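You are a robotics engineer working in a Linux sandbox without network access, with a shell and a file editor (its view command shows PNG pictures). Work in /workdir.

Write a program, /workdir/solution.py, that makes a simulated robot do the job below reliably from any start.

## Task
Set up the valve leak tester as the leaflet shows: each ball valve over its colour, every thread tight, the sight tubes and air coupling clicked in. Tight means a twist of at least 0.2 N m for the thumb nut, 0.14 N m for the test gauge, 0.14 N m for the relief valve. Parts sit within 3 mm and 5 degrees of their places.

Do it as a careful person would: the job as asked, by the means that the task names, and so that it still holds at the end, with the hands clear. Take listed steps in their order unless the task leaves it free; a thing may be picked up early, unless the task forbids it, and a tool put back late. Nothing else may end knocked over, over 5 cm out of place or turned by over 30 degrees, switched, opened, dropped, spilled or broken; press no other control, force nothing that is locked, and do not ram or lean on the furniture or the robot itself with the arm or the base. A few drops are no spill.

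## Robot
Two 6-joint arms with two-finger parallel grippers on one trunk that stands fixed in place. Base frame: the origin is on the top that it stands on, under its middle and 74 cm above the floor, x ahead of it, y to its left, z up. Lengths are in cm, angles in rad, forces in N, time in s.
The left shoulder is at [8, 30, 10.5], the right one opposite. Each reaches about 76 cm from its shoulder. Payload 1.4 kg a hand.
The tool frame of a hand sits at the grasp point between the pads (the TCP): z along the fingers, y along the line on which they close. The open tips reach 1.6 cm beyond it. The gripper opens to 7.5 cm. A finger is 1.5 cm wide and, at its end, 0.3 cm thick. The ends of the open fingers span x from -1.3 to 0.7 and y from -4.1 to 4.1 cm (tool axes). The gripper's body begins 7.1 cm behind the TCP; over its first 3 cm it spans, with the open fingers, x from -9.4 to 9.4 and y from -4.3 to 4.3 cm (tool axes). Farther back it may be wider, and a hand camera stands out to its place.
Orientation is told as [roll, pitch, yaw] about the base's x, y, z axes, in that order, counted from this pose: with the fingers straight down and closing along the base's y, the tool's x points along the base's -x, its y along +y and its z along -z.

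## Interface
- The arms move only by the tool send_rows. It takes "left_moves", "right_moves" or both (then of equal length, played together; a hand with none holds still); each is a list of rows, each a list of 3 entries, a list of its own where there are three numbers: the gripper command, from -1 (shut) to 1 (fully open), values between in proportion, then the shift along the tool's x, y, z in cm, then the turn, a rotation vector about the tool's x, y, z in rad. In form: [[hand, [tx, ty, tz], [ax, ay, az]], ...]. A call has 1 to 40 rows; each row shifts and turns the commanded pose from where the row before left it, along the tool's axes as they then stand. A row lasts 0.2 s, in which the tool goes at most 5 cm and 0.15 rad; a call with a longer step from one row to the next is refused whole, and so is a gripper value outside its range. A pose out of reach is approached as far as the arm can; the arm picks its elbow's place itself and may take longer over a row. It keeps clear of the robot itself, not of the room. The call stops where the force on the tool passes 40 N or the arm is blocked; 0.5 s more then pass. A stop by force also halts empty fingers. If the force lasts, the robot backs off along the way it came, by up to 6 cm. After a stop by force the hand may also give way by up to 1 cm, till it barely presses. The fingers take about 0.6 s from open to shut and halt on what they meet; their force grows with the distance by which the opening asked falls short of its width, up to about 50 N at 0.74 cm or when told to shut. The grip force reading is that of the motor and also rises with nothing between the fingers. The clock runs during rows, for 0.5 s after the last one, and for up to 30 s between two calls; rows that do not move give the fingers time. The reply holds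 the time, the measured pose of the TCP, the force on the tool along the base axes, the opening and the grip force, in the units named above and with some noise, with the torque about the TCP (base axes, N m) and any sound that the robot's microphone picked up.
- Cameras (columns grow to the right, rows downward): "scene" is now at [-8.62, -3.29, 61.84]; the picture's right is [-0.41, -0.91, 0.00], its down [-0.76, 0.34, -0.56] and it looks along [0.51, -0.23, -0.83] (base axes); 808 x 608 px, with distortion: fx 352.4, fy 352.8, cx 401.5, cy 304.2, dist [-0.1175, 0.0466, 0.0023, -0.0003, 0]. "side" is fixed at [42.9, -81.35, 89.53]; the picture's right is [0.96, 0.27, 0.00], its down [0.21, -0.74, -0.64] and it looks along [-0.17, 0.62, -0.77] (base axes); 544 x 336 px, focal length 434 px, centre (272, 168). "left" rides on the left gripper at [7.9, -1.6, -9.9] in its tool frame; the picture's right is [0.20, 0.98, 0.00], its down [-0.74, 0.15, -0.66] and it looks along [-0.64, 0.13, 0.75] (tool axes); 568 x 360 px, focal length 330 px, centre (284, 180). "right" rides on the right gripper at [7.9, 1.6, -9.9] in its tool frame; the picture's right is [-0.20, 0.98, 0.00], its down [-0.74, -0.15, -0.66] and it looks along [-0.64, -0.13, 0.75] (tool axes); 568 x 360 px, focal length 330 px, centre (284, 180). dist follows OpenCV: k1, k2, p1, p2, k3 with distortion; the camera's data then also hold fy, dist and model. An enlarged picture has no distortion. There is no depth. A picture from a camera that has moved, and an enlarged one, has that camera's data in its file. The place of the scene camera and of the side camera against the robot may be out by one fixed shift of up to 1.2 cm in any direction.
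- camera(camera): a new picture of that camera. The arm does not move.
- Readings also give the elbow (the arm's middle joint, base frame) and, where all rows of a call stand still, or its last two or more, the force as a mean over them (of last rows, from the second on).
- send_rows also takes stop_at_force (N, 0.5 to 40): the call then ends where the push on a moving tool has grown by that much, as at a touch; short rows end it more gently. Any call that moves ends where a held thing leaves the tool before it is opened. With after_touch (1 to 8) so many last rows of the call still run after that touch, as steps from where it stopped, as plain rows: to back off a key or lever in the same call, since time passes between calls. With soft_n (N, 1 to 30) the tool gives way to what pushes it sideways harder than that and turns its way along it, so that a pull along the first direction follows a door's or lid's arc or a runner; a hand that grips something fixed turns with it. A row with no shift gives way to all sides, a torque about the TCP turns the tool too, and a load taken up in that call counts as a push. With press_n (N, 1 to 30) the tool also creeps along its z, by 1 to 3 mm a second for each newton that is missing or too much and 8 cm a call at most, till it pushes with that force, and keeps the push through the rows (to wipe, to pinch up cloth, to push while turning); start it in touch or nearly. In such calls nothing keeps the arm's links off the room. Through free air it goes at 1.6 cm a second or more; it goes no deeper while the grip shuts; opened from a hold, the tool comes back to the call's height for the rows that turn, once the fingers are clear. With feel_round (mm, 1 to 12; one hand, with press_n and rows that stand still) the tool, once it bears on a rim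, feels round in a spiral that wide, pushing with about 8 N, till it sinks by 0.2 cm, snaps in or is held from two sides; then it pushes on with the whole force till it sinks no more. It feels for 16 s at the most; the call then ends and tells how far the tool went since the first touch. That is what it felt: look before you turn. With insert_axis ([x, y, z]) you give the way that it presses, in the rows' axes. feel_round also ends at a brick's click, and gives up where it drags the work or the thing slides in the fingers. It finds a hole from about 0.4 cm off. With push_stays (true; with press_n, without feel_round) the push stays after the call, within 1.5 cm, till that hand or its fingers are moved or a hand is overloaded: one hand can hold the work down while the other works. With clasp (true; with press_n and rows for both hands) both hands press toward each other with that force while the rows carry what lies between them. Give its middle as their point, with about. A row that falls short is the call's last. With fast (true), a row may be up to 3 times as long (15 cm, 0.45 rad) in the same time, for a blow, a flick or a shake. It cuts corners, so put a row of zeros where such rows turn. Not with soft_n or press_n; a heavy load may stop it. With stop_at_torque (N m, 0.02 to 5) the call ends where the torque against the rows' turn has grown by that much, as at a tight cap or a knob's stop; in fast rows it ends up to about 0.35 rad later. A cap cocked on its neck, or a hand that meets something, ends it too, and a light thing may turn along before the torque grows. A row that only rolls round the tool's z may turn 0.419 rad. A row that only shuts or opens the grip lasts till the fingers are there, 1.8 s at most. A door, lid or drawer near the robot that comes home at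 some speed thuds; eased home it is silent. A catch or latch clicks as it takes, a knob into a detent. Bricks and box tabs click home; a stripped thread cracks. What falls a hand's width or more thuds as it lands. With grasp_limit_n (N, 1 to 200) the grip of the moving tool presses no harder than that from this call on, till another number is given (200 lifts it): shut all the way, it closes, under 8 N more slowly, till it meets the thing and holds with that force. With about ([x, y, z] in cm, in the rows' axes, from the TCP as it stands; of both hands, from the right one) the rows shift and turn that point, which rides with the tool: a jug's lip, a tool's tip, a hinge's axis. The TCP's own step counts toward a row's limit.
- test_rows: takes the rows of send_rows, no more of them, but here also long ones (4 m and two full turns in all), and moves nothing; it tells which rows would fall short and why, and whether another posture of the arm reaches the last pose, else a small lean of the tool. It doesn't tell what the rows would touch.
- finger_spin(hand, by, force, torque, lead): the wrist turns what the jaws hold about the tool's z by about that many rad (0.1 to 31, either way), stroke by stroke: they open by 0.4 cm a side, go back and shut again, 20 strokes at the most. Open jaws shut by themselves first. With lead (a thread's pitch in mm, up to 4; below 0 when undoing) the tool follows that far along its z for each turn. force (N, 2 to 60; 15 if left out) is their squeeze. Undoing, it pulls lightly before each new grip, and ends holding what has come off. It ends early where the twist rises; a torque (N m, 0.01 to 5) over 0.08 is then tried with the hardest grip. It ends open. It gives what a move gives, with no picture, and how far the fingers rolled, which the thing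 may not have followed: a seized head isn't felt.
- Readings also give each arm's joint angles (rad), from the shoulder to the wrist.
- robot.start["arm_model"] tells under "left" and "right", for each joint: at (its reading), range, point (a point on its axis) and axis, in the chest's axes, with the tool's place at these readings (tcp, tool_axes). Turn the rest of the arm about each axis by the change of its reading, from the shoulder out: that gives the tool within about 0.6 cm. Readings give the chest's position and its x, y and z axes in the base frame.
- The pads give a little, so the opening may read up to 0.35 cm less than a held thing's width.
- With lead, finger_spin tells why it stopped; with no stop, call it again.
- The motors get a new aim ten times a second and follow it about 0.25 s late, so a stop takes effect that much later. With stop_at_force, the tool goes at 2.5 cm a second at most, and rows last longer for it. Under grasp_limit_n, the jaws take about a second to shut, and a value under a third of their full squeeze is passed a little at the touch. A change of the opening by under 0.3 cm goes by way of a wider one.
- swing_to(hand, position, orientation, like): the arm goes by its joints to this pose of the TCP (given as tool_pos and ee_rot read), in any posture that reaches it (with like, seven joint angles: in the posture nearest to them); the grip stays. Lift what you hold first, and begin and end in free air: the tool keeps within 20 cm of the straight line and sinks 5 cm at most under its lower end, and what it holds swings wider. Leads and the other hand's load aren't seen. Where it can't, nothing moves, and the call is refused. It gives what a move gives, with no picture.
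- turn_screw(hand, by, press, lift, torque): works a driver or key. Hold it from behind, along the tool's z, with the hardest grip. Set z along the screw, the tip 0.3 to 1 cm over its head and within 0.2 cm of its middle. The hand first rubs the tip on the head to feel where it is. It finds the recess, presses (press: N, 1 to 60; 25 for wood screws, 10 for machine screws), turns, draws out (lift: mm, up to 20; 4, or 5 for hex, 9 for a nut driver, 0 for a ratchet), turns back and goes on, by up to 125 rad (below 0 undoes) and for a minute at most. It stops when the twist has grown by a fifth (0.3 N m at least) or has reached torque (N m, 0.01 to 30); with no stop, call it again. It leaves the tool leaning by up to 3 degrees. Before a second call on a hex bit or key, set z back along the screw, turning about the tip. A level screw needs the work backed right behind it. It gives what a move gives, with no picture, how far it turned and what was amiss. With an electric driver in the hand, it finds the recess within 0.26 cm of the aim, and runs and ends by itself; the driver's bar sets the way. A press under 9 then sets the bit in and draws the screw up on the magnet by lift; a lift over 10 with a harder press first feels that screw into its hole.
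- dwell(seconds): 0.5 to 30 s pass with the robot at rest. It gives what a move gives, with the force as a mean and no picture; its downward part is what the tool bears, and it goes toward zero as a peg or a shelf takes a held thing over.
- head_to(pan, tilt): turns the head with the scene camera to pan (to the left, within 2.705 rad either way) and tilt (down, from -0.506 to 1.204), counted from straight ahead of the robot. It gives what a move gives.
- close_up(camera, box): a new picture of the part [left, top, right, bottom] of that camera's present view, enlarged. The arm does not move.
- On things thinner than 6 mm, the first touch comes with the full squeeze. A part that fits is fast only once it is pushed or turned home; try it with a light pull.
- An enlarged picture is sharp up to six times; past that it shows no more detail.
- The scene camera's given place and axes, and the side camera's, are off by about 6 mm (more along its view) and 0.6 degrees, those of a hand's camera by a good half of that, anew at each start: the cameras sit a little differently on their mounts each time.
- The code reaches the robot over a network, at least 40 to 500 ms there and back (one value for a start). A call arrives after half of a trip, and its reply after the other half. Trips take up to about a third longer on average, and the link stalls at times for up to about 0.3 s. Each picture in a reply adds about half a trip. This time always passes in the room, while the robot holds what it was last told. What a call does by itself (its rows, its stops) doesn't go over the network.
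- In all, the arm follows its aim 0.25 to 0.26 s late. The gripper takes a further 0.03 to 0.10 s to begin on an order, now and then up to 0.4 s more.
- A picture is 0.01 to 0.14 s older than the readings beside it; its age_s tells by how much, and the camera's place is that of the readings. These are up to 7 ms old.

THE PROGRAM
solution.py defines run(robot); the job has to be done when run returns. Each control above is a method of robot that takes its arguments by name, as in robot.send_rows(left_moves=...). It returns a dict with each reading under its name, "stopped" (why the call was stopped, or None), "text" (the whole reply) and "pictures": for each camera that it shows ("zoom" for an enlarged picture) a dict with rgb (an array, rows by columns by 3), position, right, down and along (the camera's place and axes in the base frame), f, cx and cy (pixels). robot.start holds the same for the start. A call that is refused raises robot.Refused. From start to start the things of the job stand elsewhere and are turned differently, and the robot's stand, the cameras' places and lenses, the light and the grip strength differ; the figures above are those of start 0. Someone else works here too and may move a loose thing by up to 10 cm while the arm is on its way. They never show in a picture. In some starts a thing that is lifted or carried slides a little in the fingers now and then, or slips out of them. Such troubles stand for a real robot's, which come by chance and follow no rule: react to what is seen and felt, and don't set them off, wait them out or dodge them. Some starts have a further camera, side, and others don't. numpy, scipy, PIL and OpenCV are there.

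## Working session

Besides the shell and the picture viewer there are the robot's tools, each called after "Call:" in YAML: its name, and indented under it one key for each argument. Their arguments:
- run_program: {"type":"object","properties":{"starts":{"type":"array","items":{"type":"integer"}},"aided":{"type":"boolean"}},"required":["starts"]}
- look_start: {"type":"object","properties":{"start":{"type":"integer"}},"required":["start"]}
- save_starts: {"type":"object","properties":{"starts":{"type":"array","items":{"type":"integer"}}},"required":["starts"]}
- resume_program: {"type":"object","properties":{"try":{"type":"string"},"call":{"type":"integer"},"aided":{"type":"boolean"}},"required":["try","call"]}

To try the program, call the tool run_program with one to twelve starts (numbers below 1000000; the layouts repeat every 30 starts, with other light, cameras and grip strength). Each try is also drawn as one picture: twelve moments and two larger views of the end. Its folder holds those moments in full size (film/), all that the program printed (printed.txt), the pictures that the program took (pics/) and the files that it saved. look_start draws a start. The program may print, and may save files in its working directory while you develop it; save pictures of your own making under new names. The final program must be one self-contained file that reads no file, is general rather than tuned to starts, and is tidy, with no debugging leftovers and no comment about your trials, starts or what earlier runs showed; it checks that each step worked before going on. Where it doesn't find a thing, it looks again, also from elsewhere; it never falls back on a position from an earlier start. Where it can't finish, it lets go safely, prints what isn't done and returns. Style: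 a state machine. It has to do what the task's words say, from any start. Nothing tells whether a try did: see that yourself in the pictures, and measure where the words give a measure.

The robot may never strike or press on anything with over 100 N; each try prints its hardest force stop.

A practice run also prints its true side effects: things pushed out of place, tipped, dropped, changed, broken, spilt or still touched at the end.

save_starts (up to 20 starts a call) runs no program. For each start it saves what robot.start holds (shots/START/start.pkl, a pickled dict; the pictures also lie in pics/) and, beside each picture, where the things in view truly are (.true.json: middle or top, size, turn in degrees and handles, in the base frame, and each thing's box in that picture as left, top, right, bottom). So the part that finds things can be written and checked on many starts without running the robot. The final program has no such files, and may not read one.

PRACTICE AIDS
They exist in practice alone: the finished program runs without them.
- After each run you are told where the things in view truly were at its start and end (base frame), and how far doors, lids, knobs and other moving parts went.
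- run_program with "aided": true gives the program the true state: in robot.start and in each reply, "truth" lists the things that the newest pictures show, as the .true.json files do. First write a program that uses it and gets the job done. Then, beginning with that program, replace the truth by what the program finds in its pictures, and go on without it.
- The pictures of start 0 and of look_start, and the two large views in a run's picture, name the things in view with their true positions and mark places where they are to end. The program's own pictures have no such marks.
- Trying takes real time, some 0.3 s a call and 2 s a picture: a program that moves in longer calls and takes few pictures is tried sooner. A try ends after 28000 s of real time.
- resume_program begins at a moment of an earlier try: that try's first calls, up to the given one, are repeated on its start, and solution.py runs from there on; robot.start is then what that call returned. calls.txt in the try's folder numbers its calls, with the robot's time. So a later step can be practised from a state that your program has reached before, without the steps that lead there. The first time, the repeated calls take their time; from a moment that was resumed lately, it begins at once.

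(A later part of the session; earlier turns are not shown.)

```bash
cd /workdir && cat src/a_head.py && cat src/g_job.py
```

```text
"""Sets up the valve leak tester: valves, clamp plate, thumb nuts, fittings, sight tubes.

Lengths are in cm, angles in rad, forces in N.  Every thing has a small edge and colour
model.  A Kalman filter fits these models to the pictures and, along with the places of
the things, learns how far the arm and its camera are from what the motors read.
"""
from dataclasses import dataclass
from itertools import product

import cv2
import numpy as np
from scipy.optimize import linear_sum_assignment
from scipy.spatial import ConvexHull
from scipy.spatial.transform import Rotation

PI = np.pi
UP = np.array([0., 0., 1.])
FINGERS_DOWN = np.diag([-1., 1., -1.])


# ---------------------------------------------------------------- frames

def rot(vector):
    return cv2.Rodrigues(np.asarray(vector, float))[0]


def rot_x(angle):
    return rot([angle, 0, 0])


def rot_y(angle):
    return rot([0, angle, 0])


def rot_z(angle):
    return rot([0, 0, angle])


def turn_of(matrix):
    return Rotation.from_matrix(matrix).as_rotvec()


def frame(place=(0, 0, 0), axes=np.eye(3)):
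    pose = np.eye(4)
    pose[:3, :3], pose[:3, 3] = axes, place
    return pose


def inverse(pose):
    return frame(-pose[:3, :3].T @ pose[:3, 3], pose[:3, :3].T)


def apply(pose, points):
    return np.asarray(points, float) @ pose[:3, :3].T + pose[:3, 3]


def shifted(pose, step):
    return frame(pose[:3, 3] + step, pose[:3, :3])


def norm(vector):
    return np.linalg.norm(vector, axis=-1)


def unit(vector):
    return vector / (norm(vector)[..., None] + 1e-12)


def tipped_to(axis):
    """The least turn that takes the vertical to this axis."""
    return rot(unit(np.cross(UP, axis) + [1e-9, 0, 0]) * np.arccos(np.clip(axis[2], -1, 1)))


def lean_of(pose):
    """Angle between the z axis of a pose and the vertical."""
    return np.arccos(np.clip(pose[2, 2], -1, 1))


# ---------------------------------------------------------------- kinematics

class Kinematics:
    """Joints: yaw, shoulder, elbow, wrist pitch, wrist yaw, roll; alike for both arms."""
    LOW = np.array([-2.58, -1.535, 0.30, -1.535, 0.035, -2.059])
    HIGH = np.array([2.58, 2.059, 3.054, 1.535, 3.106, 2.059])
    WRIST_TO_TCP = np.array([-4.4, 0, -16.63])
    GIVE = 1 / np.array([8000, 8000, 8000, 1000, 1000, 1000])
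    LINK_MASSES = (1.3, 1.0, 0.45, 0.4, 0.7)

    def __init__(self, hand):
        self.side = 1. if hand == 'left' else -1.
        self.base = np.array([6, 30 * self.side, 10.5])

    def from_reading(self, angles):
        q = np.array(angles, float)[[0, 1, 3, 4, 5, 6]]
        q[0] *= -self.side
        q[4] = self.side * (q[4] - PI / 2) + PI / 2
        q[5] *= self.side
        return q

    def chain(self, q):
        """The tool's pose, and a point and the axis of each joint."""
        column = rot_z(q[0])
        shoulder = self.base + column @ [2, 0, 0]
        upper = column @ rot_y(q[1])
        elbow = shoulder + upper @ [0, 0, 26.4]
        fore = upper @ rot_y(q[2] - PI / 2)
        pitch = elbow + fore @ [24.5, 0, 6.0]
        link = fore @ rot_y(q[3] - PI / 2)
        wrist = pitch + link @ [0, 0, -7.4]
        hand = link @ rot_x(q[4] - PI / 2) @ rot_z(q[5])
        tool = frame(wrist + hand @ self.WRIST_TO_TCP, hand @ FINGERS_DOWN)
        points = np.array([self.base, shoulder, elbow, pitch, wrist, wrist])
        axes = np.array([UP, column[:, 1], column[:, 1], column[:, 1], link[:, 0], hand[:, 2]])
        return tool, points, axes

    def forward(self, q):
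        return self.chain(q)[0]

    def solve(self, tool):
        """Joint angles for a pose; the elbow falls below its range if the pose is too far."""
        hand = tool[:3, :3] @ FINGERS_DOWN
        wrist = tool[:3, 3] - hand @ self.WRIST_TO_TCP - self.base
        yaw = np.arctan2(wrist[1], wrist[0])
        local = rot_z(-yaw) @ hand
        pitch = np.arctan2(local[0, 2], local[2, 2])
        out = np.hypot(wrist[0], wrist[1]) - 2 + 7.4 * np.sin(pitch)
        high = wrist[2] + 7.4 * np.cos(pitch)
        upper, fore = 26.4, np.hypot(24.5, 6)
        bend = np.arccos(np.clip((out ** 2 + high ** 2 - upper ** 2 - fore ** 2) / (2 * upper * fore), -1, 1))
        shoulder = np.arctan2(out, high) - np.arctan2(fore * np.sin(bend), upper + fore * np.cos(bend))
        elbow = bend + np.arctan2(6, 24.5)
        return np.array([yaw, shoulder, elbow, pitch + PI - shoulder - elbow,
                         PI / 2 - np.arcsin(np.clip(local[1, 2], -1, 1)), np.arctan2(local[1, 0], local[1, 1])])

    def margin(self, q):
        return min((q - self.LOW).min(), (self.HIGH - q).min())

    def weight_torques(self, q):
        tool, points, axes = self.chain(q)
        centres = [(points[1] + points[2]) / 2, (points[2] + points[3]) / 2, points[3], points[4],
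                   apply(tool, [-3, 0, -9])]
        torques = np.zeros(6)
        for link, (mass, centre) in enumerate(zip(self.LINK_MASSES, centres)):
            lever = (np.cross(centre - points, -0.098 * mass * UP) * axes).sum(1)
            torques[:link + 2] += lever[:link + 2]
        return torques

    def yielding(self, q, force, point):
        """How far the soft joints give way to an upward force on a point of the tool."""
        tool, points, axes = self.chain(q)
        return self.GIVE * force * np.cross(axes, apply(tool, point) - points)[:, 2]

    def bearing(self, place):
        return np.arctan2(place[1] - self.base[1], place[0] - self.base[0])

    def distance(self, place):
        return norm(np.asarray(place)[:2] - self.base[:2])

    def around(self, bearing, distance, height):
        return np.array([self.base[0] + distance * np.cos(bearing), self.base[1] + distance * np.sin(bearing), height])

    def pose(self, place, yaw=0., tilt=0.):
        """Fingers down, turned by yaw from the outward direction and tipped about the closing line."""
        return frame(place, rot_z(self.bearing(place) + yaw) @ rot_y(-tilt) @ FINGERS_DOWN)


# ---------------------------------------------------------------- the bench

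POCKETS = [(x, y) for x in (-4.6, 0, 4.6) for y in (-2.3, 2.3)]
AWAY = np.array([-200, 0, 0])
SQUARES = np.array([(x + .65, -2.83, -.9) for x in HOLES])


@dataclass(eq=False)
class Kind:
    """A kind of part and how it is handled; heights are counted from the shoulder on which it sits."""
    model: object
    colour: int
    width: float            # between the fingers
    tips: float             # height of the fingertips
    top: float
    lead_in: float          # height over its seat at which it first touches
    rest: float = 0.        # height over its seat at which it comes to rest, not yet screwed or clicked in
    squeeze: float = 30.
    spare: float = .7       # gap to each open finger
    weight: float = 0.
    pitch: float = 0.
    twist: float = 0.       # N m that count as tight
    clicks: bool = False
    leans: tuple = ()       # angles from upright at which it lies still on its side
    foot: tuple = ()        # width and fingertips' height of a second hold, near its lower end


KINDS = {'valve': Kind(valve_shape, ANY_VALVE, 1.3, .55, 1.7, 1.7, leans=(1.08, 2.08), foot=(1.16, -1.6)),
         'plate': Kind(plate_shape, RED, 4.4, .15, 1.2, 3., squeeze=60, spare=.5, weight=2.8),
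         'nut': Kind(nut_shape, BRASS, 2.75, .5, 1.5, 1.75, rest=.7, pitch=.125, twist=.2, leans=(1.57,)),
         'gauge': Kind(gauge_shape, BLACK, 4.2, 1.1, 2.8, 1.05, rest=.28, pitch=.09, twist=.14, leans=(.84, 1.57)),
         'relief valve': Kind(relief_shape, BRASS, 2.6, 1.3, 3.05, 1.05, rest=.28, pitch=.09, twist=.14,
                              leans=(1.24, 1.57)),
         'coupling': Kind(coupling_shape, BLUE, 1.7, .7, 2.45, 1.1, rest=.75, clicks=True, leans=(1.57,)),
         'tube': Kind(tube_shape, BLUE, 2.05, 3.2, 5.3, 1.3, rest=.3, spare=.55, clicks=True, leans=(1.62,),
                      foot=(2.55, -.2))}


class Part(Node):
    """A thing that has to go to a seat on the manifold."""

    def __init__(self, world, name, parent, local):
        self.kind = KINDS[name]
        super().__init__(world, name, parent, local, SEATED, self.kind.model())
        self.votes = np.zeros(len(VALVE_COLOURS))
        self.fallen, self.lost_at = False, None

    @property
    def colour(self):
        return list(VALVE_COLOURS)[self.votes.argmax()] if self.name == 'valve' else self.kind.colour

    def middle(self):
        return apply(self.pose(), self.shape.middle())

    def lose(self):
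        """From now on it may lie anywhere near here, in any attitude."""
        if self.place()[0] > AWAY[0]:
            self.lost_at = self.place()
        self.fallen = True
        self.shape.spots[self.shape.spots[:, 6] == ANY_VALVE, 6] = self.colour
        self.put(None, frame(AWAY), FIXED)


class Room:
    """What the hand has to keep clear of, as things stand: points on all things, and the solids to lie on."""

    def __init__(self, bench, skip=None):
        things = [(node.shape, node.pose()) for node in bench.world.nodes
                  if node.shape and node.parent is not bench.arm.tool and node is not skip]
        self.points = np.vstack([apply(pose, shape.bumps) for shape, pose in things])
        self.planes = np.array([planes @ inverse(pose) for shape, pose in things for planes in shape.blocks])

    def ground_gap(self, points):
        gaps = np.einsum('spk,nk->nsp', self.planes[..., :3], points) + self.planes[..., 3]
        return np.minimum(gaps.max(2).min(1), points[:, 2])

    def ground_under(self, points):
        ground = points * [1, 1, 0]
        for height in np.arange(.25, 4.5, .5):
            ground[self.ground_gap(points * [1, 1, 0] + height * UP) < 0, 2] = height + .25
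        return ground


class Bench:
    """What is known of the things on the bench, and the means to look at them."""

    def __init__(self, robot):
        self.robot, self.world = robot, World()
        self.mats, self.scene_given = {}, None
        self.scene_camera = Node(self.world, 'scene camera', None, frame(), FIXED)
        self.manifold = Node(self.world, 'manifold', None, frame(AWAY + BLOCK_TOP * UP), FIXED, manifold_shape())
        self.plate = Part(self.world, 'plate', None, frame(AWAY + 1.2 * UP))
        self.nuts = [Part(self.world, 'nut', None, frame(AWAY)) for _ in STUDS]
        self.trays = [self.new_tray('valve tray', (6.8, 4.4, 2.3), POCKETS, ['valve'] * 6),
                      self.new_tray('tube tray', (6.8, 4.4, 1.6), POCKETS, ['tube'] * 6),
                      self.new_tray('fitting tray', (6.6, 1.7, 1.7), [(-5, 0), (0, 0), (5, 0)],
                                    ['relief valve', 'gauge', 'coupling'])]
        self.parts = [node for node in self.world.nodes if isinstance(node, Part)]
        self.strip = np.zeros((6, len(VALVE_COLOURS)))
        view = self.view_of('scene', robot.start['pictures']['scene'])
        place = search(view, self.manifold, (30, 0), 55, .6, 36)[0][1][:3, 3]
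        self.arm = Arm(robot, 'left' if place[1] > 0 else 'right', self.world)
        self.heading = self.arm.kinematics.bearing(place)
        self.middle = self.arm.kinematics.around(self.heading, 15, 0)
        self.cells = self.middle + np.mgrid[-65:66, -65:66, 0:1].reshape(3, -1).T
        self.scene_view, self.mat_maps = view, []
        self.walls = np.zeros((0, 3))

    def new_tray(self, name, size, pockets, parts):
        tray = Node(self.world, name, None, frame(AWAY + size[2] * UP), FIXED, tray_shape(*size, pockets))
        for pocket, part in zip(pockets, parts):
            Part(self.world, part, tray, frame([*pocket, 0]))
        return tray

    def view_of(self, camera, picture, whole=True):
        if whole and camera not in self.mats:
            colour = mat_colour(picture['rgb'])
            if colour is not None:
                self.mats[camera] = colour
        given = View.given_pose(picture)
        if camera == 'scene':
            if self.scene_given is None or np.abs(given - self.scene_given).max() > .02:
                self.scene_given = given
                self.scene_camera.put(None, given, (.8, .8, 1., .01, .01, .01))
            eye = self.scene_camera
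        else:
            self.arm.tool.set_joints(self.arm.kinematics.solve(given @ inverse(self.arm.given_mount)), self.arm.sides)
            eye = self.arm.camera
        return View(picture, self.mats.get(camera, self.mats['scene']), eye)

    def look(self, camera=None):
        camera = camera or self.arm.hand
        view = self.view_of(camera, self.robot.camera(camera=camera)['pictures'][camera])
        if camera == 'scene':
            self.note_cover(view)
        else:
            self.world.fit(view, list(self.arm.fingers.values()), .65)
        return view

    def look_closer(self, view, centre, size):
        """An enlarged picture of what lies within a size around a point."""
        camera = 'scene' if view.eye is self.scene_camera else self.arm.hand
        depth = apply(inverse(view.eye.pose()), centre)[2]
        half = np.minimum(view.size / view.size[0] * max(size * view.focal / depth, view.size[0] / 6), view.size) / 2
        middle = np.clip(view.project(centre), half, view.size - half)
        box = [int(value) for value in (*(middle - half), *(middle + half))]
        return self.view_of(camera, self.robot.close_up(camera=camera, box=box)['pictures']['zoom'], whole=False)

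    def shown(self, view, points):
        return view.contains(view.project(points)) & unhidden(self.world.screens(view.eye), view.eye.place(), points)

    def note_cover(self, view):
        self.mat_maps = self.mat_maps[-9:] + [(view.colours[MAT] > .3, self.world.screens(view.eye))]

    def cover(self):
        """In which cells the scene camera has seen the bare mat, and in which something else."""
        pixels = self.scene_view.project(self.cells)
        inside = np.flatnonzero(self.scene_view.contains(pixels))
        bare, covered = np.zeros((2, len(self.cells)), bool)
        for mat_map, screens in self.mat_maps:
            shown = inside[unhidden(screens, self.scene_camera.place(), self.cells[inside])]
            column, row = pixels[shown].round().astype(int).T
            bare[shown] |= mat_map[row, column]
            covered[shown] |= ~mat_map[row, column]
        return bare, covered

    def raise_walls(self):
        """Whatever covers the mat and is no known thing is taken to be a bin that grows taller towards its back."""
        known = [(node.shape, inverse(node.pose())) for node in self.world.nodes
                 if node.shape and node.name != 'forearm']
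        bare, covered = self.cover()
        foreign = covered & ~bare & (norm(self.cells - self.arm.kinematics.base * [1, 1, 0]) > 14)
        foreign &= unhidden(known, self.scene_camera.place(), self.cells)
        grid = cv2.morphologyEx(foreign.reshape(131, 131).astype(np.uint8), cv2.MORPH_OPEN, np.ones((7, 7)))
        cells = self.cells[grid.ravel() > 0]
        cells = cells[(cells[:, :2].round() % 2 == 0).all(1)]
        before = cells[:, None] - np.arange(1, 9)[:, None] * self.manifold.pose()[:3, 1] - self.cells[0]
< truncated lines 344-437 >
...ace[:2]).min(initial=9) > 1.5]

    def recognise(self, view, part, place, guesses=()):
        """Tries a fallen part in all attitudes at a place; returns the enlarged view, and matches with their poses."""
        long = part.name == 'plate'
        close = self.look_closer(view, place, 48 if long else 19)
        views = [close.shrunk(place, fineness) for fineness in ((5, 10, 20) if long else (9, 17, 30))]
        part.put(None, frame(AWAY), FIXED)
        for shrunk in views:
            self.blank_others(shrunk, part)
        reach, poses = 10 if long else 1.2 + .45 * np.ptp(part.shape.bumps[:, 2]), list(guesses)
        for ways, count in zip(attitudes(part), (4, 4, 10)):
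            poses += likely_poses(views[0], part, place, reach, ways, count)
        found = [self.world.polished(views, part, pose) for pose in poses]
        part.put(None, frame(AWAY), FIXED)
        others = np.array([other.middle() for other in self.parts if other is not part and other.name != 'plate'])
        room = Room(self, part)

        def oddness(pose):
            """Counts against hovering, sinking in and leaning; a nut comes to lie on either face alike."""
            gap = room.ground_gap(apply(pose, part.shape.bumps)).min()
            if part.name == 'nut':
                return np.clip(.1 * (abs(gap) - .35), 0, .07)
            return .008 * lean_of(pose) + np.clip(.04 * (abs(gap) - .8), 0, .07)
        return views[-1], [(match - oddness(pose), pose) for match, pose in found
                           if long or norm(others - apply(pose, part.shape.middle())).min() > 1.4]

    def blank_others(self, view, part):
        """Takes a part's colour out of a view where other parts account for it."""
        others = [other for other in self.parts if other is not part and other.colour == part.colour]
        for sight in self.world.sights(view, others):
            radius = .3 * view.focal / norm(sight.thing.middle() - view.eye.place())
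            for pixel in sight.spot_pixels()[0].round().astype(int):
                cv2.circle(view.colours[part.colour], pixel.tolist(), int(radius + .5), 0, -1)


# ---------------------------------------------------------------- ways and grips

YAWS = np.radians(np.arange(-180, 180, 10))
TILTS = (0, .15, -.15, .3, -.3, .45, -.45, .6, -.6, .75, .9)


@dataclass
class Grip:
    pose: np.ndarray        # the tool in the frame of the part
    width: float
    opening: float
    cost: float = 0.


def grip_on(part, tilt=0., offset=0., turn=0., hold=None):
    width, tips = hold or (part.kind.width, part.kind.tips)
    axes = rot_z(turn) @ rot_y(-tilt) @ FINGERS_DOWN
    opening = width + 2 * part.kind.spare
    if part.fallen and part.name == 'valve' and not hold:
        tips += .2
    pads = np.array([offset, 0, tips + .5 * abs(np.sin(tilt)) + .5 * abs(np.cos(tilt))])
    if part.fallen and part.name != 'plate' and part.parent is None:
        opening = max(opening, 2 * part.shape.radius() + .75)
    return Grip(frame(pads - (FINGERTIP - .5) * axes[:, 2], axes), width, opening, 6 * abs(tilt) + offset ** 2)


class Planner:
    """Chooses poses that keep the wide gripper clear of the robot and of the things."""

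    def __init__(self, bench):
        self.bench, self.arm, self.kinematics = bench, bench.arm, bench.arm.kinematics
        self.goal, self.shunned = frame(AWAY), []

    def ill_luck(self, pose):
        """A cost for going again where something has gone wrong in this step."""
        return 5 * sum(norm(pose[:2, 3] - other[:2, 3]) < 2.5 and norm(pose[:3, :3] - other[:3, :3]).max() < .45
                       for other in self.shunned)

    def wall_gap(self, pose, opening):
        walls = self.bench.walls[norm(self.bench.walls[:, :2] - pose[:2, 3]) < 20]
        return self.arm.body_gap(pose, opening, np.c_[walls, np.ones(len(walls))]) if len(walls) else 9.

    def awkwardness(self, pose, opening, room):
        """A cost for standing here: high near the robot, near other things and near the joints' ends."""
        arm = self.arm
        margin = self.kinematics.margin(arm.tool.joints_for(pose, np.zeros(6))) if pose[2, 2] < -.4 else 0
        if margin < arm.JOINT_MARGIN + .01:
            return np.inf
        fingers, body = (room.ground_gap(apply(pose, corners)).min() for corners in arm.corners(opening))
        cost = 10 * max(.2 - margin, 0) + 4 * max(2.5 - arm.robot_gap(pose, opening), 0) ** 2
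        cost += 40 * max(.15 - fingers, 0) + 20 * max(1.3 - body, 0) ** 2
        cost += 2 * max(1.5 - self.wall_gap(pose, opening), 0)
        points = room.points[norm(room.points[:, :2] - pose[:2, 3]) < 18]
        if len(points):
            cost += 20 * max(.6 - arm.finger_gap(pose, opening, points), 0)
            cost += 8 * max(1.5 - arm.body_gap(pose, opening, np.c_[points, np.zeros(len(points))]), 0) ** 2
        return cost

    def stances(self, part, pose):
        """The poses that are the same to a part as this one, with their costs, the cheapest first."""
        if part.name == 'plate':
            return [(0, pose)]
        turned = [(yaw, tipped_to(pose[:3, 2]) @ rot_z(self.kinematics.bearing(pose[:3, 3]) + yaw)) for yaw in YAWS]
        return sorted(((.4 * abs(yaw) + 30 * axes[2, 1] ** 2, frame(pose[:3, 3], axes))
                       for yaw, axes in turned if abs(axes[2, 1]) < .45), key=lambda option: option[0])

    def best_stance(self, part, stances, grip, room):
        """The least cost of holding a part in one of these stances and of rising from there, and that stance."""
        best, rise = (np.inf, None), max(part.kind.top - part.kind.tips, part.kind.lead_in) + .6
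        for cost, stance in stances:
            if cost < best[0]:
                cost += self.awkwardness(stance @ grip.pose, grip.opening, room) + self.ill_luck(stance @ grip.pose)
            if cost < best[0]:
                risen = self.awkwardness(shifted(stance @ grip.pose, rise * UP), grip.opening, room)
                cost += .5 * risen if risen < np.inf else 30
            if cost < best[0]:
                best = (cost, stance)
        return best

    def grips(self, part):
        """The ways to hold a part; a fallen one may need any in which the fingers miss its wider portions."""
        if part.name == 'plate':
            return [grip_on(part, *way) for way in product(TILTS, (0, -1, 1, -2, 2), (0, PI))]
        if not part.fallen:
            return [grip_on(part, tilt) for tilt in TILTS]
        bumps, holds = part.shape.bumps, [None, part.kind.foot] if part.kind.foot else [None]
        grips = [grip_on(part, tilt, hold=hold) for tilt, hold in product(np.arange(-31, 32) * .1, holds)]
        return [grip for grip in grips if self.arm.finger_gap(
            grip.pose, grip.width, np.vstack([bumps[np.abs(bumps[:, 1]) > grip.width / 2 + .1], AWAY])) > .1]

    def rests(self, part, most_lean):
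        """Poses in which a part can be stood or laid on the mat."""
        leans = [lean for lean in part.kind.leans if lean < most_lean]
        ways = [np.eye(3)] + [rot_z(yaw) @ rot_y(lean) for yaw in YAWS[::4] for lean in leans]
        return [frame(place - (part.shape.bumps @ axes[2]).min() * UP, axes)
                for place in self.bench.clearings() for axes in ways]

    def best_way(self, part, seat):
        """The grip, the stance for taking the part, and a pose to lay it down in first if no one grip will do."""
        room, grips = Room(self.bench, part), self.grips(part)
        stations = [part.pose(), seat]
        if part.fallen and part.kind.leans:
            stations += self.rests(part, lean_of(part.pose()) + .2)
        stances = [self.stances(part, station) for station in stations]
        costs = np.array([[self.best_stance(part, some, grip, room)[0] for grip in grips] for some in stances])
        costs[1] += [grip.cost for grip in grips]
        costs[2:] += [.1 * grip.cost + 2 for grip in grips]
        moves = (costs[:, None] + costs).min(2)
        onward = np.where(np.arange(len(stations)) == 1, 0, np.inf)
        for _ in range(2):
            onward[2:] = (moves + onward).min(1)[2:]
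        goal = (moves[0] + onward).argmin()
        if (moves[0] + onward)[goal] > (90 if part.fallen else 1000):
            raise Setback(f'the {part.name} is out of reach')
        grip = grips[(costs[0] + costs[goal]).argmin()]
        return grip, self.best_stance(part, stances[0], grip, room)[1], stations[goal] if goal > 1 else None

    def round_part(self, part, yaw):
        """The tool's pose for turning an upright part, at a yaw from the outward direction."""
        place = part.place() + .1 * UP
        return frame(place, rot_z(self.kinematics.bearing(place) + yaw)) @ grip_on(part).pose

    def stroke(self, part):
        """The first and the last yaw of the longest free clockwise turn round a part."""
        yaws, room = np.linspace(1.9, -1.9, 39), Room(self.bench, part)
        costs = np.array([self.awkwardness(self.round_part(part, yaw), grip_on(part).opening, room) for yaw in yaws])
        for allowed, least in ((2, 11), (5, 11), (9, 11), (14, 9), (25, 8)):
            runs = np.flatnonzero(np.diff(np.r_[0, costs < allowed, 0])).reshape(-1, 2)
            first, last = max(runs, key=np.diff, default=(0, 0))
            if last - first >= least:
                return yaws[first], yaws[last - 1]
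        raise Setback(f'there is no room to turn the {part.name}')

    def vantage(self, points, facing, yaw, width, heights, screens):
        """A pose, with about this yaw, from which the hand's camera sees most of these points well."""
        arm, kinematics, options = self.arm, self.kinematics, []
        bearings = kinematics.bearing(points.mean(0)) + np.linspace(-1.4, 1.4, 15)
        for bearing, distance, height, turn in product(bearings, range(12, 48, 5), heights, YAWS[8:29:2]):
            pose = kinematics.pose(kinematics.around(bearing, distance, height), turn)
            camera = pose @ arm.camera.local
            seen, rays = apply(inverse(camera), points), camera[:3, 3] - points
            inside = (np.abs(seen[:, 0]) < .78 * seen[:, 2]) & (np.abs(seen[:, 1] + .08 * seen[:, 2]) < .4 * seen[:, 2])
            worth = inside * np.sqrt((16 * rays @ facing / norm(rays) ** 2).clip(0, 1))
            options.append((20 * (1 - worth.mean()) + 2 * abs(turn - yaw), pose, worth))
        room, best = Room(self.bench), (np.inf, None)
        for cost, pose, worth in sorted(options, key=lambda option: option[0]):
            if cost < best[0]:
                own = [(Balls(arm.balls(pose)[0]), frame())]
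                own += [(finger.shape, inverse(pose @ frame([0, side * width / 2, 0])))
                        for side, finger in arm.fingers.items()]
                cost += 20 * (worth * ~unhidden(own + screens, apply(pose, arm.camera.local[:3, 3]), points)).mean()
            if cost < best[0]:
                cost += 3 * self.awkwardness(pose, width, room) + self.ill_luck(pose)
                best = min(best, (cost, pose), key=lambda option: option[0])
        if best[0] == np.inf:
            raise Setback('there is no place to look from')
        return best[1]

    def travel(self, pose, width=None, speed=1.):
        """Up, across at a height that clears everything on the way, and down."""
        arm, kinematics, self.goal = self.arm, self.kinematics, pose
        start, carried = arm.planned, [node for node in self.bench.parts if node.parent is arm.tool]
        ends = [(kinematics.bearing(end[:3, 3]), kinematics.distance(end[:3, 3])) for end in (start, pose)]
        track = np.array([kinematics.around(*polar, 0) for polar in np.linspace(*ends, 40)])
        points = Room(self.bench).points
        aside = norm(points[:, None, :2] - track[:, :2]).min(1)
        hull = np.vstack([*arm.corners(arm.read('opening')),
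                          *[apply(part.local, part.shape.bumps) for part in carried]])
        hull = np.vstack([hull @ between(start, pose, share)[:3, :3].T for share in (0, .5, 1)])
        for berth in (4.7, .7) if carried else (4.7,):
            under = np.where(aside < norm(hull[:, :2])[:, None] + berth, points[:, 2], 2).max(1)
            height = (under + 1.2 - hull[:, 2]).max() + sum(.1 * part.shape.radius() for part in carried)
            if kinematics.distance(pose[:3, 3]) > 20 or arm.reaches(shifted(pose, max(height - pose[2, 3], 0) * UP)):
                break
        if start[2, 3] < height - .3:
            arm.plan_line(shifted(start, (height - start[2, 3]) * UP), speed, lean=True)
        if width is not None and width < arm.width - 1:
            arm.go()
            arm.set_width(width)
        arm.width = arm.width if width is None else width
        over = arm.leaned(shifted(pose, max(height - pose[2, 3], 0) * UP))
        arm.plan(self.way_across(arm.planned, over), speed)
        if over[2, 3] > pose[2, 3] + .01:
            arm.plan([arm.leaned(between(shifted(pose, (over[2, 3] - pose[2, 3]) * UP), pose, share))
                      for share in (.25, .5, .75)] + [pose], .7 * speed)
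        arm.go()

    def way_across(self, start, end):
        """Poses on a curve round the arm's base, bulging out or in where the hand would near the robot or a bin."""
        arm, kinematics, plate = self.arm, self.kinematics, self.bench.plate
        first, last = kinematics.solve(start), kinematics.solve(end)
        count = int(np.abs(last - first).max() / .12) + 2
        opening = max(arm.width, arm.read('opening'))

        def gaps(pose):
            own, wall = arm.robot_gap(pose, opening), self.wall_gap(pose, opening)
            if plate.parent is arm.tool:
                rim = apply(pose @ plate.local, plate.shape.bumps[:58])
                own = min(own, norm(rim[:, :2] - kinematics.base[:2]).min() - 5.5, norm(rim[:, :2]).min() - 6)
                wall = min(wall, norm(rim[::4, None] - self.bench.walls).min(initial=9) - 1.5)
            return np.array([own, wall])
        wanted = np.minimum(gaps(start), gaps(end)).clip(None, 2.)
        ways = []
        for bulge in (0, -3, 3, -6, 6, -9, 9, -12):
            poses = []
            for share in np.arange(1, count) / count:
                pose = kinematics.forward(first + share * (last - first))
                pose[2, 3] = start[2, 3] + share * (end[2, 3] - start[2, 3])
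                outward = rot_z(kinematics.bearing(pose[:3, 3]))[:, 0]
                poses.append(shifted(pose, bulge * min(4 * share, 4 - 4 * share, 1) * outward))
            try:
                poses = [arm.leaned(pose) for pose in poses]
            except Setback:
                continue
            ways.append((max(((wanted - gaps(pose)) * [1, .6]).max() for pose in poses), poses))
            if ways[-1][0] < .3:
                break
        if not ways:
            raise Setback('there is no way across')
        return min(ways, key=lambda way: way[0])[1] + [end]
```

```bash
cd /workdir && cat src/h_job.py | head -330
```

```text
# ---------------------------------------------------------------- the job

PLATE_TOP = FLANGE + PLATE_THICKNESS
WASHER = .09


class Seat:
    """A place on the manifold and the part that goes there."""

    def __init__(self, label, name, *place):
        self.label, self.name, self.local = label, name, frame(np.add(place, (0, .03, 0)))
        self.part = None


class Job:
    """The state machine.  Each state does one thing, checks it and returns the next state."""
    SETBACKS_PER_STEP = 12

    def __init__(self, robot):
        self.bench = Bench(robot)
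        self.robot, self.arm, self.world = robot, self.bench.arm, self.bench.world
        self.planner = Planner(self.bench)
        self.valve_seats = [Seat(f'ball valve {i + 1}', 'valve', x, 0, 0) for i, x in enumerate(HOLES)]
        left, right = (Seat(f'thumb nut {i + 1}', 'nut', x, 0, PLATE_TOP) for i, x in enumerate(STUDS))
        gauge, relief = (Seat(name, name, *PORTS[name], WASHER) for name in ('gauge', 'relief valve'))
        clicked = [Seat('air coupling', 'coupling', *PORTS['coupling'], 0)]
        clicked += [Seat(f'sight tube {i + 1}', 'tube', x, 0, PLATE_TOP) for i, x in enumerate(HOLES)]
        self.outer_seats = [left, right, gauge, relief, *clicked]
        # The plate rocks on the valves, so both nuts come down on it before either is tightened.
        self.steps = [(self.survey, None), (self.calibrate, None),
                      (self.find_the_rest, None), (self.read_colours, None),
                      *[(self.place, seat) for seat in self.valve_seats],
                      (self.place, Seat('clamp plate', 'plate', 0, 0, FLANGE)),
                      *[(state, seat) for seat in (left, right) for state in (self.place, self.run_down)],
                      (self.tighten, right), (self.tighten, left),
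                      *[(state, seat) for seat in (gauge, relief)
                        for state in (self.place, self.run_down, self.tighten)],
                      *[(self.place, seat) for seat in clicked],
                      (self.park, None), (self.inspect, None)]
        self.unseen = [self.bench.manifold, self.bench.plate, *self.bench.trays, *self.bench.nuts]
        self.grip = self.stance = self.rest = None
        self.setbacks, self.catches, self.idle_twists = 0, [], []

    @property
    def step(self):
        return self.steps[0][0]

    @property
    def seat(self):
        return self.steps[0][1]

    @property
    def part(self):
        return self.seat and self.seat.part

    def run(self):
        state = self.step
        while state:
            if self.setbacks >= self.SETBACKS_PER_STEP:
                self.give_up()
                break
            try:
                state = state()
            except (Setback, self.robot.Refused) as trouble:
                print(f'Setback: {trouble}.')
                self.setbacks += 1
                state = self.recover
        for state, seat in self.steps:
            print('Not done:', state.__name__.replace('_', ' '), seat.label if seat else '')
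        if not self.steps:
            print('The leak tester is set up.')

    def next_step(self):
        self.steps.pop(0)
        self.setbacks, self.planner.shunned = 0, []
        return self.step if self.steps else None

    # ------------------------------------------------------------ looking

    def lookouts(self):
        """Places round the arm's base from which the hand sees the bench and leaves it free to the scene camera."""
        kinematics, room = self.arm.kinematics, Room(self.bench)
        poses = [kinematics.pose(kinematics.around(self.bench.heading + turn * kinematics.side, 22, 15))
                 for turn in (1, -1, 0, 1.6, -1.6, .5, -.5)]
        return [pose for pose in poses if self.planner.awkwardness(pose, self.arm.width, room) < 4]

    def tour(self):
        """Pauses where the arm stands, and then at one lookout after the other."""
        yield
        for pose in self.lookouts():
            self.planner.travel(pose)
            yield

    def look_from(self, yaw, points, facing=UP, width=FULL_OPENING, heights=(10.5, 14.5), screens=()):
        self.planner.travel(self.planner.vantage(points, facing, yaw, width, heights, list(screens)), width)
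        return self.bench.look()

    def look_round(self, yaw, place, radius, heights=(10.5, 14.5)):
        """A picture of the surroundings of a place, from where other things hide little of them."""
        others = [(node.shape, inverse(node.pose())) for node in self.world.nodes
                  if node.shape and node.name not in ('finger', 'forearm', 'upper arm') and node is not self.part]
        points = place + np.vstack([ring(share * radius, 0, count=8)[0] for share in (.3, 1)])
        view = self.look_from(yaw, points, heights=heights, screens=others)
        self.bench.fit(view, self.bench.manifold)
        return view

    def see_manifold(self, yaw, points, facing=UP, width=FULL_OPENING):
        bench, pose = self.bench, self.bench.manifold.pose()
        view = self.look_from(yaw, apply(pose, points), pose[:3, :3] @ facing, width)
        return bench.fit(view, bench.manifold, .65) or bench.spot(view, bench.manifold)

    def still_there(self):
        """Looks whether the loose part stands where it was, and refines its place."""
        owner = self.part.parent or self.part
        owner.loosen((.15, .15, .12, .003, .003, .01))
        view, least = self.bench.look(), .48 if self.part.fallen else .62
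        return self.bench.fit(view, owner, least) and self.world.rate(view, [self.part])[0] > least - .12

    def look_at_held(self):
        """Measures how the part sits in the fingers, where it may have slid, and where its seat is."""
        view, part = self.bench.look(), self.part
        if not self.holding():
            raise Setback(f'the {part.name} has slipped out of the fingers')
        long = part.name == 'plate'
        part.loosen((.03, .01, .03, .005, .01, .003 * long))
        steady, covariance = self.world.fit(view, [part], .4, keep=False), self.world.covariance.copy()
        part.loosen((.5, .02, .5, .02, .2, .02 * long))
        if self.world.fit(view, [part], keep=False) < max(steady + .06, .66):
            self.world.covariance = covariance
        self.world.fit(view, [part])
        self.bench.fit(view, self.bench.manifold)

    def seated_height(self, view=None):
        """Measures how high the part stands over its seat; endless if it is not seen upright there."""
        view, part = view or self.bench.look(), self.part
        self.bench.fit(view, self.bench.manifold) or self.world.fit(view, [part])
        offset = part.local[:3, 3] - self.seat.local[:3, 3]
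        if self.world.rate(view, [part])[0] < .5 or norm(offset[:2]) > .25 or lean_of(part.local) > .07:
            return np.inf
        return offset[2]

    def sits_well(self, view=None):
        """Looks afresh whether the part has come to rest on its seat."""
        part = self.part
        rest = part.kind.rest if part.kind.pitch and self.step in (self.place, self.run_down) else 0
        height = rest if self.step == self.place else np.clip(part.local[2, 3] - self.seat.local[2, 3], 0, rest)
        part.put(self.bench.manifold, shifted(self.seat.local, height * UP), (.1, .1, .15, .02, .02, 0))
        return self.seated_height(view) < rest + .25

    # ------------------------------------------------------------ small moves

    def seat_pose(self):
        return self.bench.manifold.pose() @ self.seat.local

    def tool_over_seat(self, height):
        """The tool's pose that stands the held part upright at a height over its seat."""
        return shifted(self.seat_pose() @ self.stance, self.sidestep() + height * UP) @ inverse(self.part.local)

    def sidestep(self):
        """Where the hole most likely is, from where it seems to be, given the spots at which the part has caught."""
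        spots = np.mgrid[-10:11, -10:11, 0:1].reshape(3, -1).T * .04
        chance = np.exp(-(norm(spots) / .21) ** 2)
        for spot in self.catches[-10:]:
            chance *= 1 - (.5 if self.part.kind.weight else .8) * np.exp(-(norm(spots - spot) / .23) ** 2)
        return spots[chance.argmax()]

    def tool_over_part(self, gap):
        """The tool's pose above its grip, with the fingertips higher than the part by a gap."""
        pose = self.part.pose() @ self.grip.pose
        top = apply(self.part.pose(), self.part.shape.bumps)[:, 2].max()
        tips = apply(pose, self.arm.corners(self.grip.opening)[0])[:, 2].min()
        return self.arm.leaned(shifted(pose, (top + gap - tips) * UP))

    def height(self):
        return (self.part.place() - self.seat_pose()[:3, 3])[2]

    def bring_to(self, height, free=False):
        self.arm.plan_line(self.tool_over_seat(height), .3)
        self.arm.go(free)

    def rise(self, by):
        self.arm.plan_line(shifted(self.arm.pose(), by * UP), .6, lean=True)
        self.arm.go()

    def holding(self):
        return self.arm.width == 0 and -.45 < self.arm.read('opening') - self.grip.width < .25

    def grasp(self, squeeze):
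        self.arm.set_width(0, grasp_limit_n=squeeze)
        if not self.holding():
            raise Setback(f'the fingers missed the {self.part.name}')

    def held_stance(self, pose):
        """The cost and the stance in which the part, as it sits in the fingers, is best brought to a pose."""
        grip = Grip(inverse(self.part.local), self.grip.width, self.grip.opening)
        return self.planner.best_stance(self.part, self.planner.stances(self.part, pose), grip, Room(self.bench))

    def reach_round(self, yaw):
        """Brings the open fingers down round the seated part."""
        arm, part = self.arm, self.part
        self.grip, above = grip_on(part), (part.kind.top - part.kind.tips + .8) * UP
        self.planner.travel(arm.leaned(shifted(self.planner.round_part(part, yaw), above)), self.grip.opening)
        if self.seated_height() == np.inf:
            raise Setback(f'the {part.name} is not seen on its seat')
        arm.settle(arm.leaned(shifted(self.planner.round_part(part, yaw), above)), .4)
        arm.plan_line(self.planner.round_part(part, yaw), .5, lean=True)
        arm.go()

    def turn(self, start, end):
        yaws = np.linspace(start, end, int(abs(end - start) / .1) + 2)[1:]
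        self.arm.plan([self.planner.round_part(self.part, yaw) for yaw in yaws])
        self.arm.go(free=self.arm.width > 0)
        return self.arm.read('moment')[2]

    def stop_and_feel(self):
        self.arm.rows, self.arm.aim_known = [], False
        self.arm.take(self.robot.dwell(seconds=1))

    # ------------------------------------------------------------ states: getting to know the bench

    def survey(self):
        bench = self.bench
        for _ in self.tour():
            view = bench.look('scene')
            self.unseen = [thing for thing in self.unseen if not bench.spot(view, thing)]
            if bench.manifold not in self.unseen:
                bench.raise_walls()
                return self.next_step
        raise Setback('the manifold is not to be seen')

    def calibrate(self):
        """Looks at the manifold from three postures, which shows the errors of the arm's readings."""
        points = self.bench.manifold.shape.spots[:, :3]
        views = ((0, points, 7.5), (1.4, points[points[:, 0] < 3], 4.5), (-1.4, points[points[:, 0] > -3], 2.))
        if sum(bool(self.see_manifold(yaw, some, UP, width)) for yaw, some, width in views) < 2:
            raise Setback('the hand camera does not see the manifold')
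        return self.next_step

    def find_the_rest(self):
        if not self.spot_unseen():
            raise Setback(f'the {self.unseen[0].name} is not to be seen')
        self.bench.raise_walls()
        return self.next_step

    def spot_unseen(self):
        for _ in self.tour():
            for camera in (self.arm.hand, 'scene') if self.unseen else ():
                view = self.bench.look(camera)
                self.unseen = [thing for thing in self.unseen if not self.bench.spot(view, thing)]
            if not self.unseen:
                return True
        return False

    def read_colours(self):
        for yaw in (0, 1.5, -1.5, .7, -.7):
            unread = SQUARES[self.bench.strip.max(1) < .7]
            if len(unread):
                self.see_manifold(yaw, unread[:1] if self.setbacks else unread, np.array([0, -1., 0]))
        if (self.bench.strip.max(1) < .4).sum() > 1:
            raise Setback('the colours on the manifold cannot be read')
        return self.next_step

    # ------------------------------------------------------------ states: a part from its place to its seat

    def choose(self):
        """The loose part for this seat: one that has fallen, the valve of its colour, else the nearest."""
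        if self.part and self.part.fallen:
            return self.part
        loose = [part for part in self.bench.parts
                 if part.name == self.seat.name and part.parent is not self.bench.manifold]
        loose.sort(key=lambda part: norm(part.place() - self.seat_pose()[:3, 3]))
        if self.seat.name != 'valve':
            return loose[0]
        squares = self.bench.strip[self.valve_seats.index(self.seat):] + .02
        valves = np.array([valve.votes for valve in loose]) + .02
        alike = (squares / squares.sum(1, keepdims=True)) @ (valves / valves.sum(1, keepdims=True)).T
        return loose[linear_sum_assignment(alike.round(1), maximize=True)[1][0]]

    def place(self):
        """Chooses a part and takes the open hand over it."""
        self.seat.part = part = self.choose()
        if part.name == 'plate' and part.pose()[:3, 0] @ self.seat_pose()[:3, 0] < 0:
            part.local = part.local @ frame(axes=rot_z(PI))
        self.grip, stance, self.rest = self.planner.best_way(part, self.seat_pose())
        part.local = part.local @ inverse(part.pose()) @ stance
        self.planner.travel(self.tool_over_part(.8), self.grip.opening)
        if not self.still_there():
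            return self.look_for
        return self.pick_up if self.choose().colour == part.colour else self.place

    def pick_up(self):
        arm, part, kind = self.arm, self.part, self.part.kind
        arm.settle(self.tool_over_part(.5), .6)
        arm.plan_line(self.tool_over_part(.5), .5)
        arm.plan_line(part.pose() @ self.grip.pose, .5)
        arm.go()
        self.still_there()
        arm.settle(part.pose() @ self.grip.pose, .2)
        self.grasp(kind.squeeze)
        local = inverse(arm.pose()) @ part.pose()
        if part.fallen:
            local[:3, :3] = self.grip.pose[:3, :3].T
        local[1, 3] = 0
        may_turn = part.name == 'plate' or part.fallen
        part.put(arm.tool, local, (.1, .03, .08, .015, .03 + .04 * part.fallen, .015 * may_turn))
        arm.load_point, arm.sounds, self.catches = local[:3, 3], '', []
        arm.plan_load(-kind.weight, 2)
        self.rise(min(kind.lead_in, 1.7) + .8)
        self.look_at_held()
        return self.carry if self.rest is None else self.lay_down

    def carry(self):
        kind = self.part.kind
        cost, stance = self.held_stance(self.seat_pose())
        if cost > 60 and kind.leans:
            self.rest = None
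            return self.lay_down
        if cost == np.inf:
            raise Setback(f'the {self.part.name} sits askew in the fingers')
        self.stance = inverse(self.seat_pose()) @ stance
        self.planner.travel(self.arm.leaned(self.tool_over_seat(kind.lead_in + 1.2)), speed=.6 if kind.weight else 1)
        self.look_at_held()
        return self.align

    def align(self):
        kind = self.part.kind
        self.bring_to(kind.lead_in + .4, free=not self.catches)
        self.look_at_held()
```

```bash
cd /workdir && cat src/h_job.py | tail -n +331
```

```text
        self.arm.settle(self.tool_over_seat(kind.lead_in + .2), .12, self.part.local[:3, 3])
        return self.insert

    def insert(self):
        """Lowers the part by short steps, so that the soft arm pushes only gently where it catches."""
        kind = self.part.kind
        self.arm.sounds = ''
        while self.height() > kind.rest + .15:
            before = self.height()
            self.bring_to(max(before - .65, kind.rest - .2))
            if kind.weight:
                self.look_at_held()
            stalled, askew = self.height() > before - .12, lean_of(self.part.pose()) > (.04 if kind.weight else .12)
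            if askew or stalled and self.height() > min(kind.rest + .35, kind.lead_in - .45):
                self.catches.append((self.part.place() - self.seat_pose()[:3, 3]) * [1, 1, 0])
                if len(self.catches) % 6 == 0:
                    raise Setback(f'the {self.part.name} does not go in')
                return self.align
            if stalled:
                break
        return self.click if kind.clicks else self.let_go

    def click(self):
        """Pushes harder step by step until the catch is heard."""
        for force in (4, 9, 14, 19, 24):
            if self.arm.last_heard() != 'snap':
                self.arm.plan_load(force, 1)
                self.bring_to(max(self.height() - .25, -.1))
        if self.arm.last_heard() != 'snap':
            raise Setback(f'the {self.part.name} has not clicked in')
        self.arm.plan_load(2, 2)
        self.bring_to(self.height())
        return self.let_go

    def let_go(self):
        arm, part, kind = self.arm, self.part, self.part.kind
        if kind.weight:
            arm.plan_load(0, 3)
            arm.go(free=False)
        arm.set_width(self.grip.opening)
        arm.load = 0
        if kind.clicks and arm.last_heard() == 'pop':
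            return self.click_again
        part.put(self.bench.manifold, self.seat.local, SEATED)
        self.rise(kind.top - kind.tips + 1)
        if not self.sits_well() or arm.last_heard() == 'pop':
            raise Setback(f'the {part.name} is not seen to sit well')
        return self.next_step

    def click_again(self):
        """The catch has let go as the fingers opened: takes the part where it stands and turns it a little."""
        self.setbacks += .5
        self.grasp(self.part.kind.squeeze)
        turned = [(0, self.seat_pose() @ self.stance @ frame(axes=rot_z(turn))) for turn in (.2, -.2)]
        cost, stance = self.planner.best_stance(self.part, turned, self.grip, Room(self.bench))
        if cost < 20:
            self.stance = inverse(self.seat_pose()) @ stance
        return self.click

    # ------------------------------------------------------------ states: threads

    def run_down(self):
        """Spins the part down its thread, stroke by stroke, until it all but touches."""
        arm, part, kind = self.arm, self.part, self.part.kind
        first, last = self.planner.stroke(part)
        self.reach_round(first)
        expected = np.inf
        for _ in range(int(2 * kind.rest / kind.pitch * 2 * PI / (first - last)) + 3):
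            height = self.seated_height()
            if height == np.inf:
                raise Setback(f'the {part.name} is not seen on its seat')
            angle = min((height - .02) / kind.pitch * 2 * PI, first - last)
            if angle < .6 or expected < height < .1:
                return self.next_step
            expected = height - .4 * angle / (2 * PI) * kind.pitch
            self.grasp(14)
            self.idle_twists.append(self.turn(first, first - angle))
            arm.set_width(self.grip.opening)
            part.local[2, 3] -= angle / (2 * PI) * kind.pitch
            part.loosen((0, 0, .03, 0, 0, 0))
            self.turn(first - angle, first)
        raise Setback(f'the {part.name} does not take its thread')

    def tighten(self):
        """Turns on in small steps until the twist, beyond the joints' friction, is twice what is asked."""
        arm, kind = self.arm, self.part.kind
        friction = np.median(self.idle_twists)
        first, last = self.planner.stroke(self.part)
        self.reach_round(first)
        for _ in range(int(16 / (first - last)) + 1):
            self.grasp(200)
            yaw, twist = first, .1
            while yaw > last and twist < 2 * kind.twist:
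                step = min(.07 if twist > .06 else .25, yaw - last + .01)
                twist, yaw = self.turn(yaw, yaw - step) - friction, yaw - step
            arm.set_width(self.grip.opening)
            if twist >= 2 * kind.twist:
                break
            self.turn(yaw, first)
        self.rise(kind.top - kind.tips + 1)
        self.part.loosen((0, 0, .1, 0, 0, 0))
        if self.seated_height() > .15 or twist < 2 * kind.twist:
            raise Setback(f'the {self.part.name} does not come tight')
        return self.next_step

    # ------------------------------------------------------------ states: when something has gone wrong

    def recover(self):
        """Gets the hand clear and decides where to take the step up again."""
        arm, part = self.arm, self.part
        self.planner.shunned.append(self.planner.goal)
        self.planner.goal = frame(AWAY)
        self.stop_and_feel()
        if not part:
            return self.step
        if part.parent is arm.tool and self.holding():
            arm.load = -part.kind.weight
            self.rise(np.clip(part.kind.lead_in + 1.2 - self.height(), .5, 4))
            self.look_at_held()
            return self.lay_down if self.rest is not None or part.kind.leans and self.setbacks % 3 == 0 else self.carry
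        if part.parent is arm.tool:
            part.lose()
        arm.load = 0
        if self.grip and arm.width < self.grip.opening:
            arm.set_width(self.grip.opening)
        if arm.pose()[2, 3] < 13:
            self.rise(3)
        if part.parent is self.bench.manifold:
            return self.verify
        if part.fallen:
            part.lose()
        return self.search if part.fallen else self.place

    def verify(self):
        """Looks from other sides whether a part sits on its seat; if not, it has to be fitted anew.

        The more has gone wrong in this step, the more of the pictures have to agree.
        """
        part, wanted = self.part, 1 + self.setbacks // 4
        for yaw in (1.2, -1.2, 0) if self.arm.last_heard() != 'pop' else ():
            view = self.look_round(yaw, part.middle() + part.kind.top / 2 * UP, min(part.shape.radius() + 1, 9))
            wanted -= self.sits_well(view)
            if wanted < 1:
                return self.next_step if self.step in (self.place, self.verify) else self.step
        order = [self.place, self.run_down, self.tighten, self.verify] if part.kind.pitch else [self.place, self.verify]
        self.steps[:0] = [(state, self.seat) for state in order[:order.index(self.step)]]
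        part.lose()
        return self.search

    def look_for(self):
        """A loose thing is not where it was: someone has moved it, or it has been knocked out of its place."""
        self.setbacks += 1
        self.unseen = [self.part.parent or self.part]
        if not self.part.fallen and self.setbacks < 4 and self.spot_unseen():
            return self.place
        self.part.lose()
        return self.search

    def search(self):
        """Looks for a lost part round where it was last known, and then from all the lookouts."""
        bench, part = self.bench, self.part
        near = Room(bench).ground_under(part.lost_at[None])[0] + UP

        def views():
            for yaw in np.roll((1.2, -1.2, 0), self.setbacks):
                yield self.look_round(yaw, near, 8, heights=(14.5,))
                yield bench.look('scene')
            for _ in self.tour():
                yield bench.look()
                yield bench.look('scene')
        for view in views():
            if view.eye is bench.scene_camera:
                bench.fit(view, bench.manifold)
            for place in bench.clues(view, part, near)[:2]:
                match, pose = max(bench.recognise(view, part, place)[1], key=lambda pair: pair[0], default=(0, None))
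                if match > .56:
                    part.put(None, pose, FALLEN)
                    return self.study
        raise Setback(f'the {part.name} is not to be found')

    def study(self):
        """Looks at a fallen part from side after side until the pictures agree on how it lies."""
        part, sightings, guesses = self.part, [], [self.part.pose()]

        def support(pose):
            return np.mean([max([match for match, other in found if alike(part, pose, other)] + [.5])
                            for found in sightings])
        for count, yaw in enumerate((1.2, -1.2, .2, -1.8, 1.8), 1):
            middle = part.middle()
            view = self.look_round(yaw, middle, min(part.shape.radius() + 2, 9))
            close, found = self.bench.recognise(view, part, middle, guesses)
            sightings.append(found)
            poses = sorted((pose for some in sightings[::-1] for _, pose in some), key=support, reverse=True)
            guesses = [poses[0], next((pose for pose in poses if not alike(part, pose, poses[0])), poses[0])]
            match, pose = self.world.polished([close], part, guesses[0])
            part.put(None, pose if match > .57 else guesses[0], (3, 3, 3, .06, .06, .06))
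            lead = support(guesses[0]) - support(guesses[1])
            if count > 1 and min(match, support(guesses[0])) > .57 and lead > .012 * (5 - count) - .001:
                self.world.accept(self.world.refine(close, [part]))
                return self.place
            if count > 1 and support(guesses[0]) < .54:
                break
        raise Setback(f'it is not clear how the {part.name} lies')

    def lay_down(self):
        """Puts the part down on the mat, so that it can be gripped anew."""
        arm, part = self.arm, self.part
        self.setbacks += 1
        options = [(*self.held_stance(rest), 4 * lean_of(rest))
                   for rest in (self.planner.rests(part, PI) if self.rest is None else [self.rest])]
        cost, stance, _ = min(options, key=lambda option: option[0] + option[2], default=(np.inf, None, 0))
        self.rest = None
        if cost == np.inf:
            raise Setback(f'there is no place to lay the {part.name} down')
        self.planner.travel(arm.leaned(shifted(stance, 1.5 * UP) @ inverse(part.local)))
        self.look_at_held()
        for height in np.arange(.5, -1, -.25):
            arm.plan_line(shifted(stance, height * UP) @ inverse(part.local), .3)
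            arm.go(free=False)
            if height < .1 and part.place()[2] > stance[2, 3] + height + .12:
                break
        arm.set_width(max(self.grip.opening, 2 * part.shape.radius() + .75))
        part.fallen = True
        part.put(None, stance, FALLEN)
        self.rise(np.ptp(part.shape.bumps @ stance[2, :3]) + 1)
        return self.study

    def give_up(self):
        """Puts down what the hand holds and takes it clear, as far as that can be done."""
        for move in (self.stop_and_feel, self.put_away, lambda: self.arm.set_width(max(self.arm.width, 5.5)),
                     lambda: self.rise(5), self.withdraw):
            try:
                move()
            except (Setback, self.robot.Refused) as trouble:
                print(f'Setback: {trouble}.')

    def put_away(self):
        """Sets a held part down on the mat or, failing that, on what lies under it."""
        part = self.part
        if part and part.parent is self.arm.tool and self.holding():
            if part.kind.leans:
                self.lay_down()
            else:
                points = apply(part.pose(), part.shape.bumps)
                self.rise(-(points - Room(self.bench).ground_under(points))[:, 2].min())

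    # ------------------------------------------------------------ states: the end

    def withdraw(self):
        poses = self.lookouts()
        if poses:
            self.planner.travel(poses[0])
        else:
            self.rise(6)

    def park(self):
        self.withdraw()
        return self.next_step

    def inspect(self):
        """Looks the finished tester over; a part that does not seem to be in its seat is looked into."""
        bench = self.bench
        view = bench.look_closer(bench.look('scene'), apply(bench.manifold.pose(), [0, 2, 2]), 50)
        if bench.fit(view, bench.manifold):
            ratings = [(self.world.rate(view, [seat.part]), seat) for seat in self.outer_seats]
            doubtful = [(self.verify, seat) for (edges, _, count), seat in ratings if count > 40 and edges < .45]
            self.steps += doubtful + [(self.park, None)] * bool(doubtful)
        return self.next_step


def run(robot):
    Job(robot).run()
```

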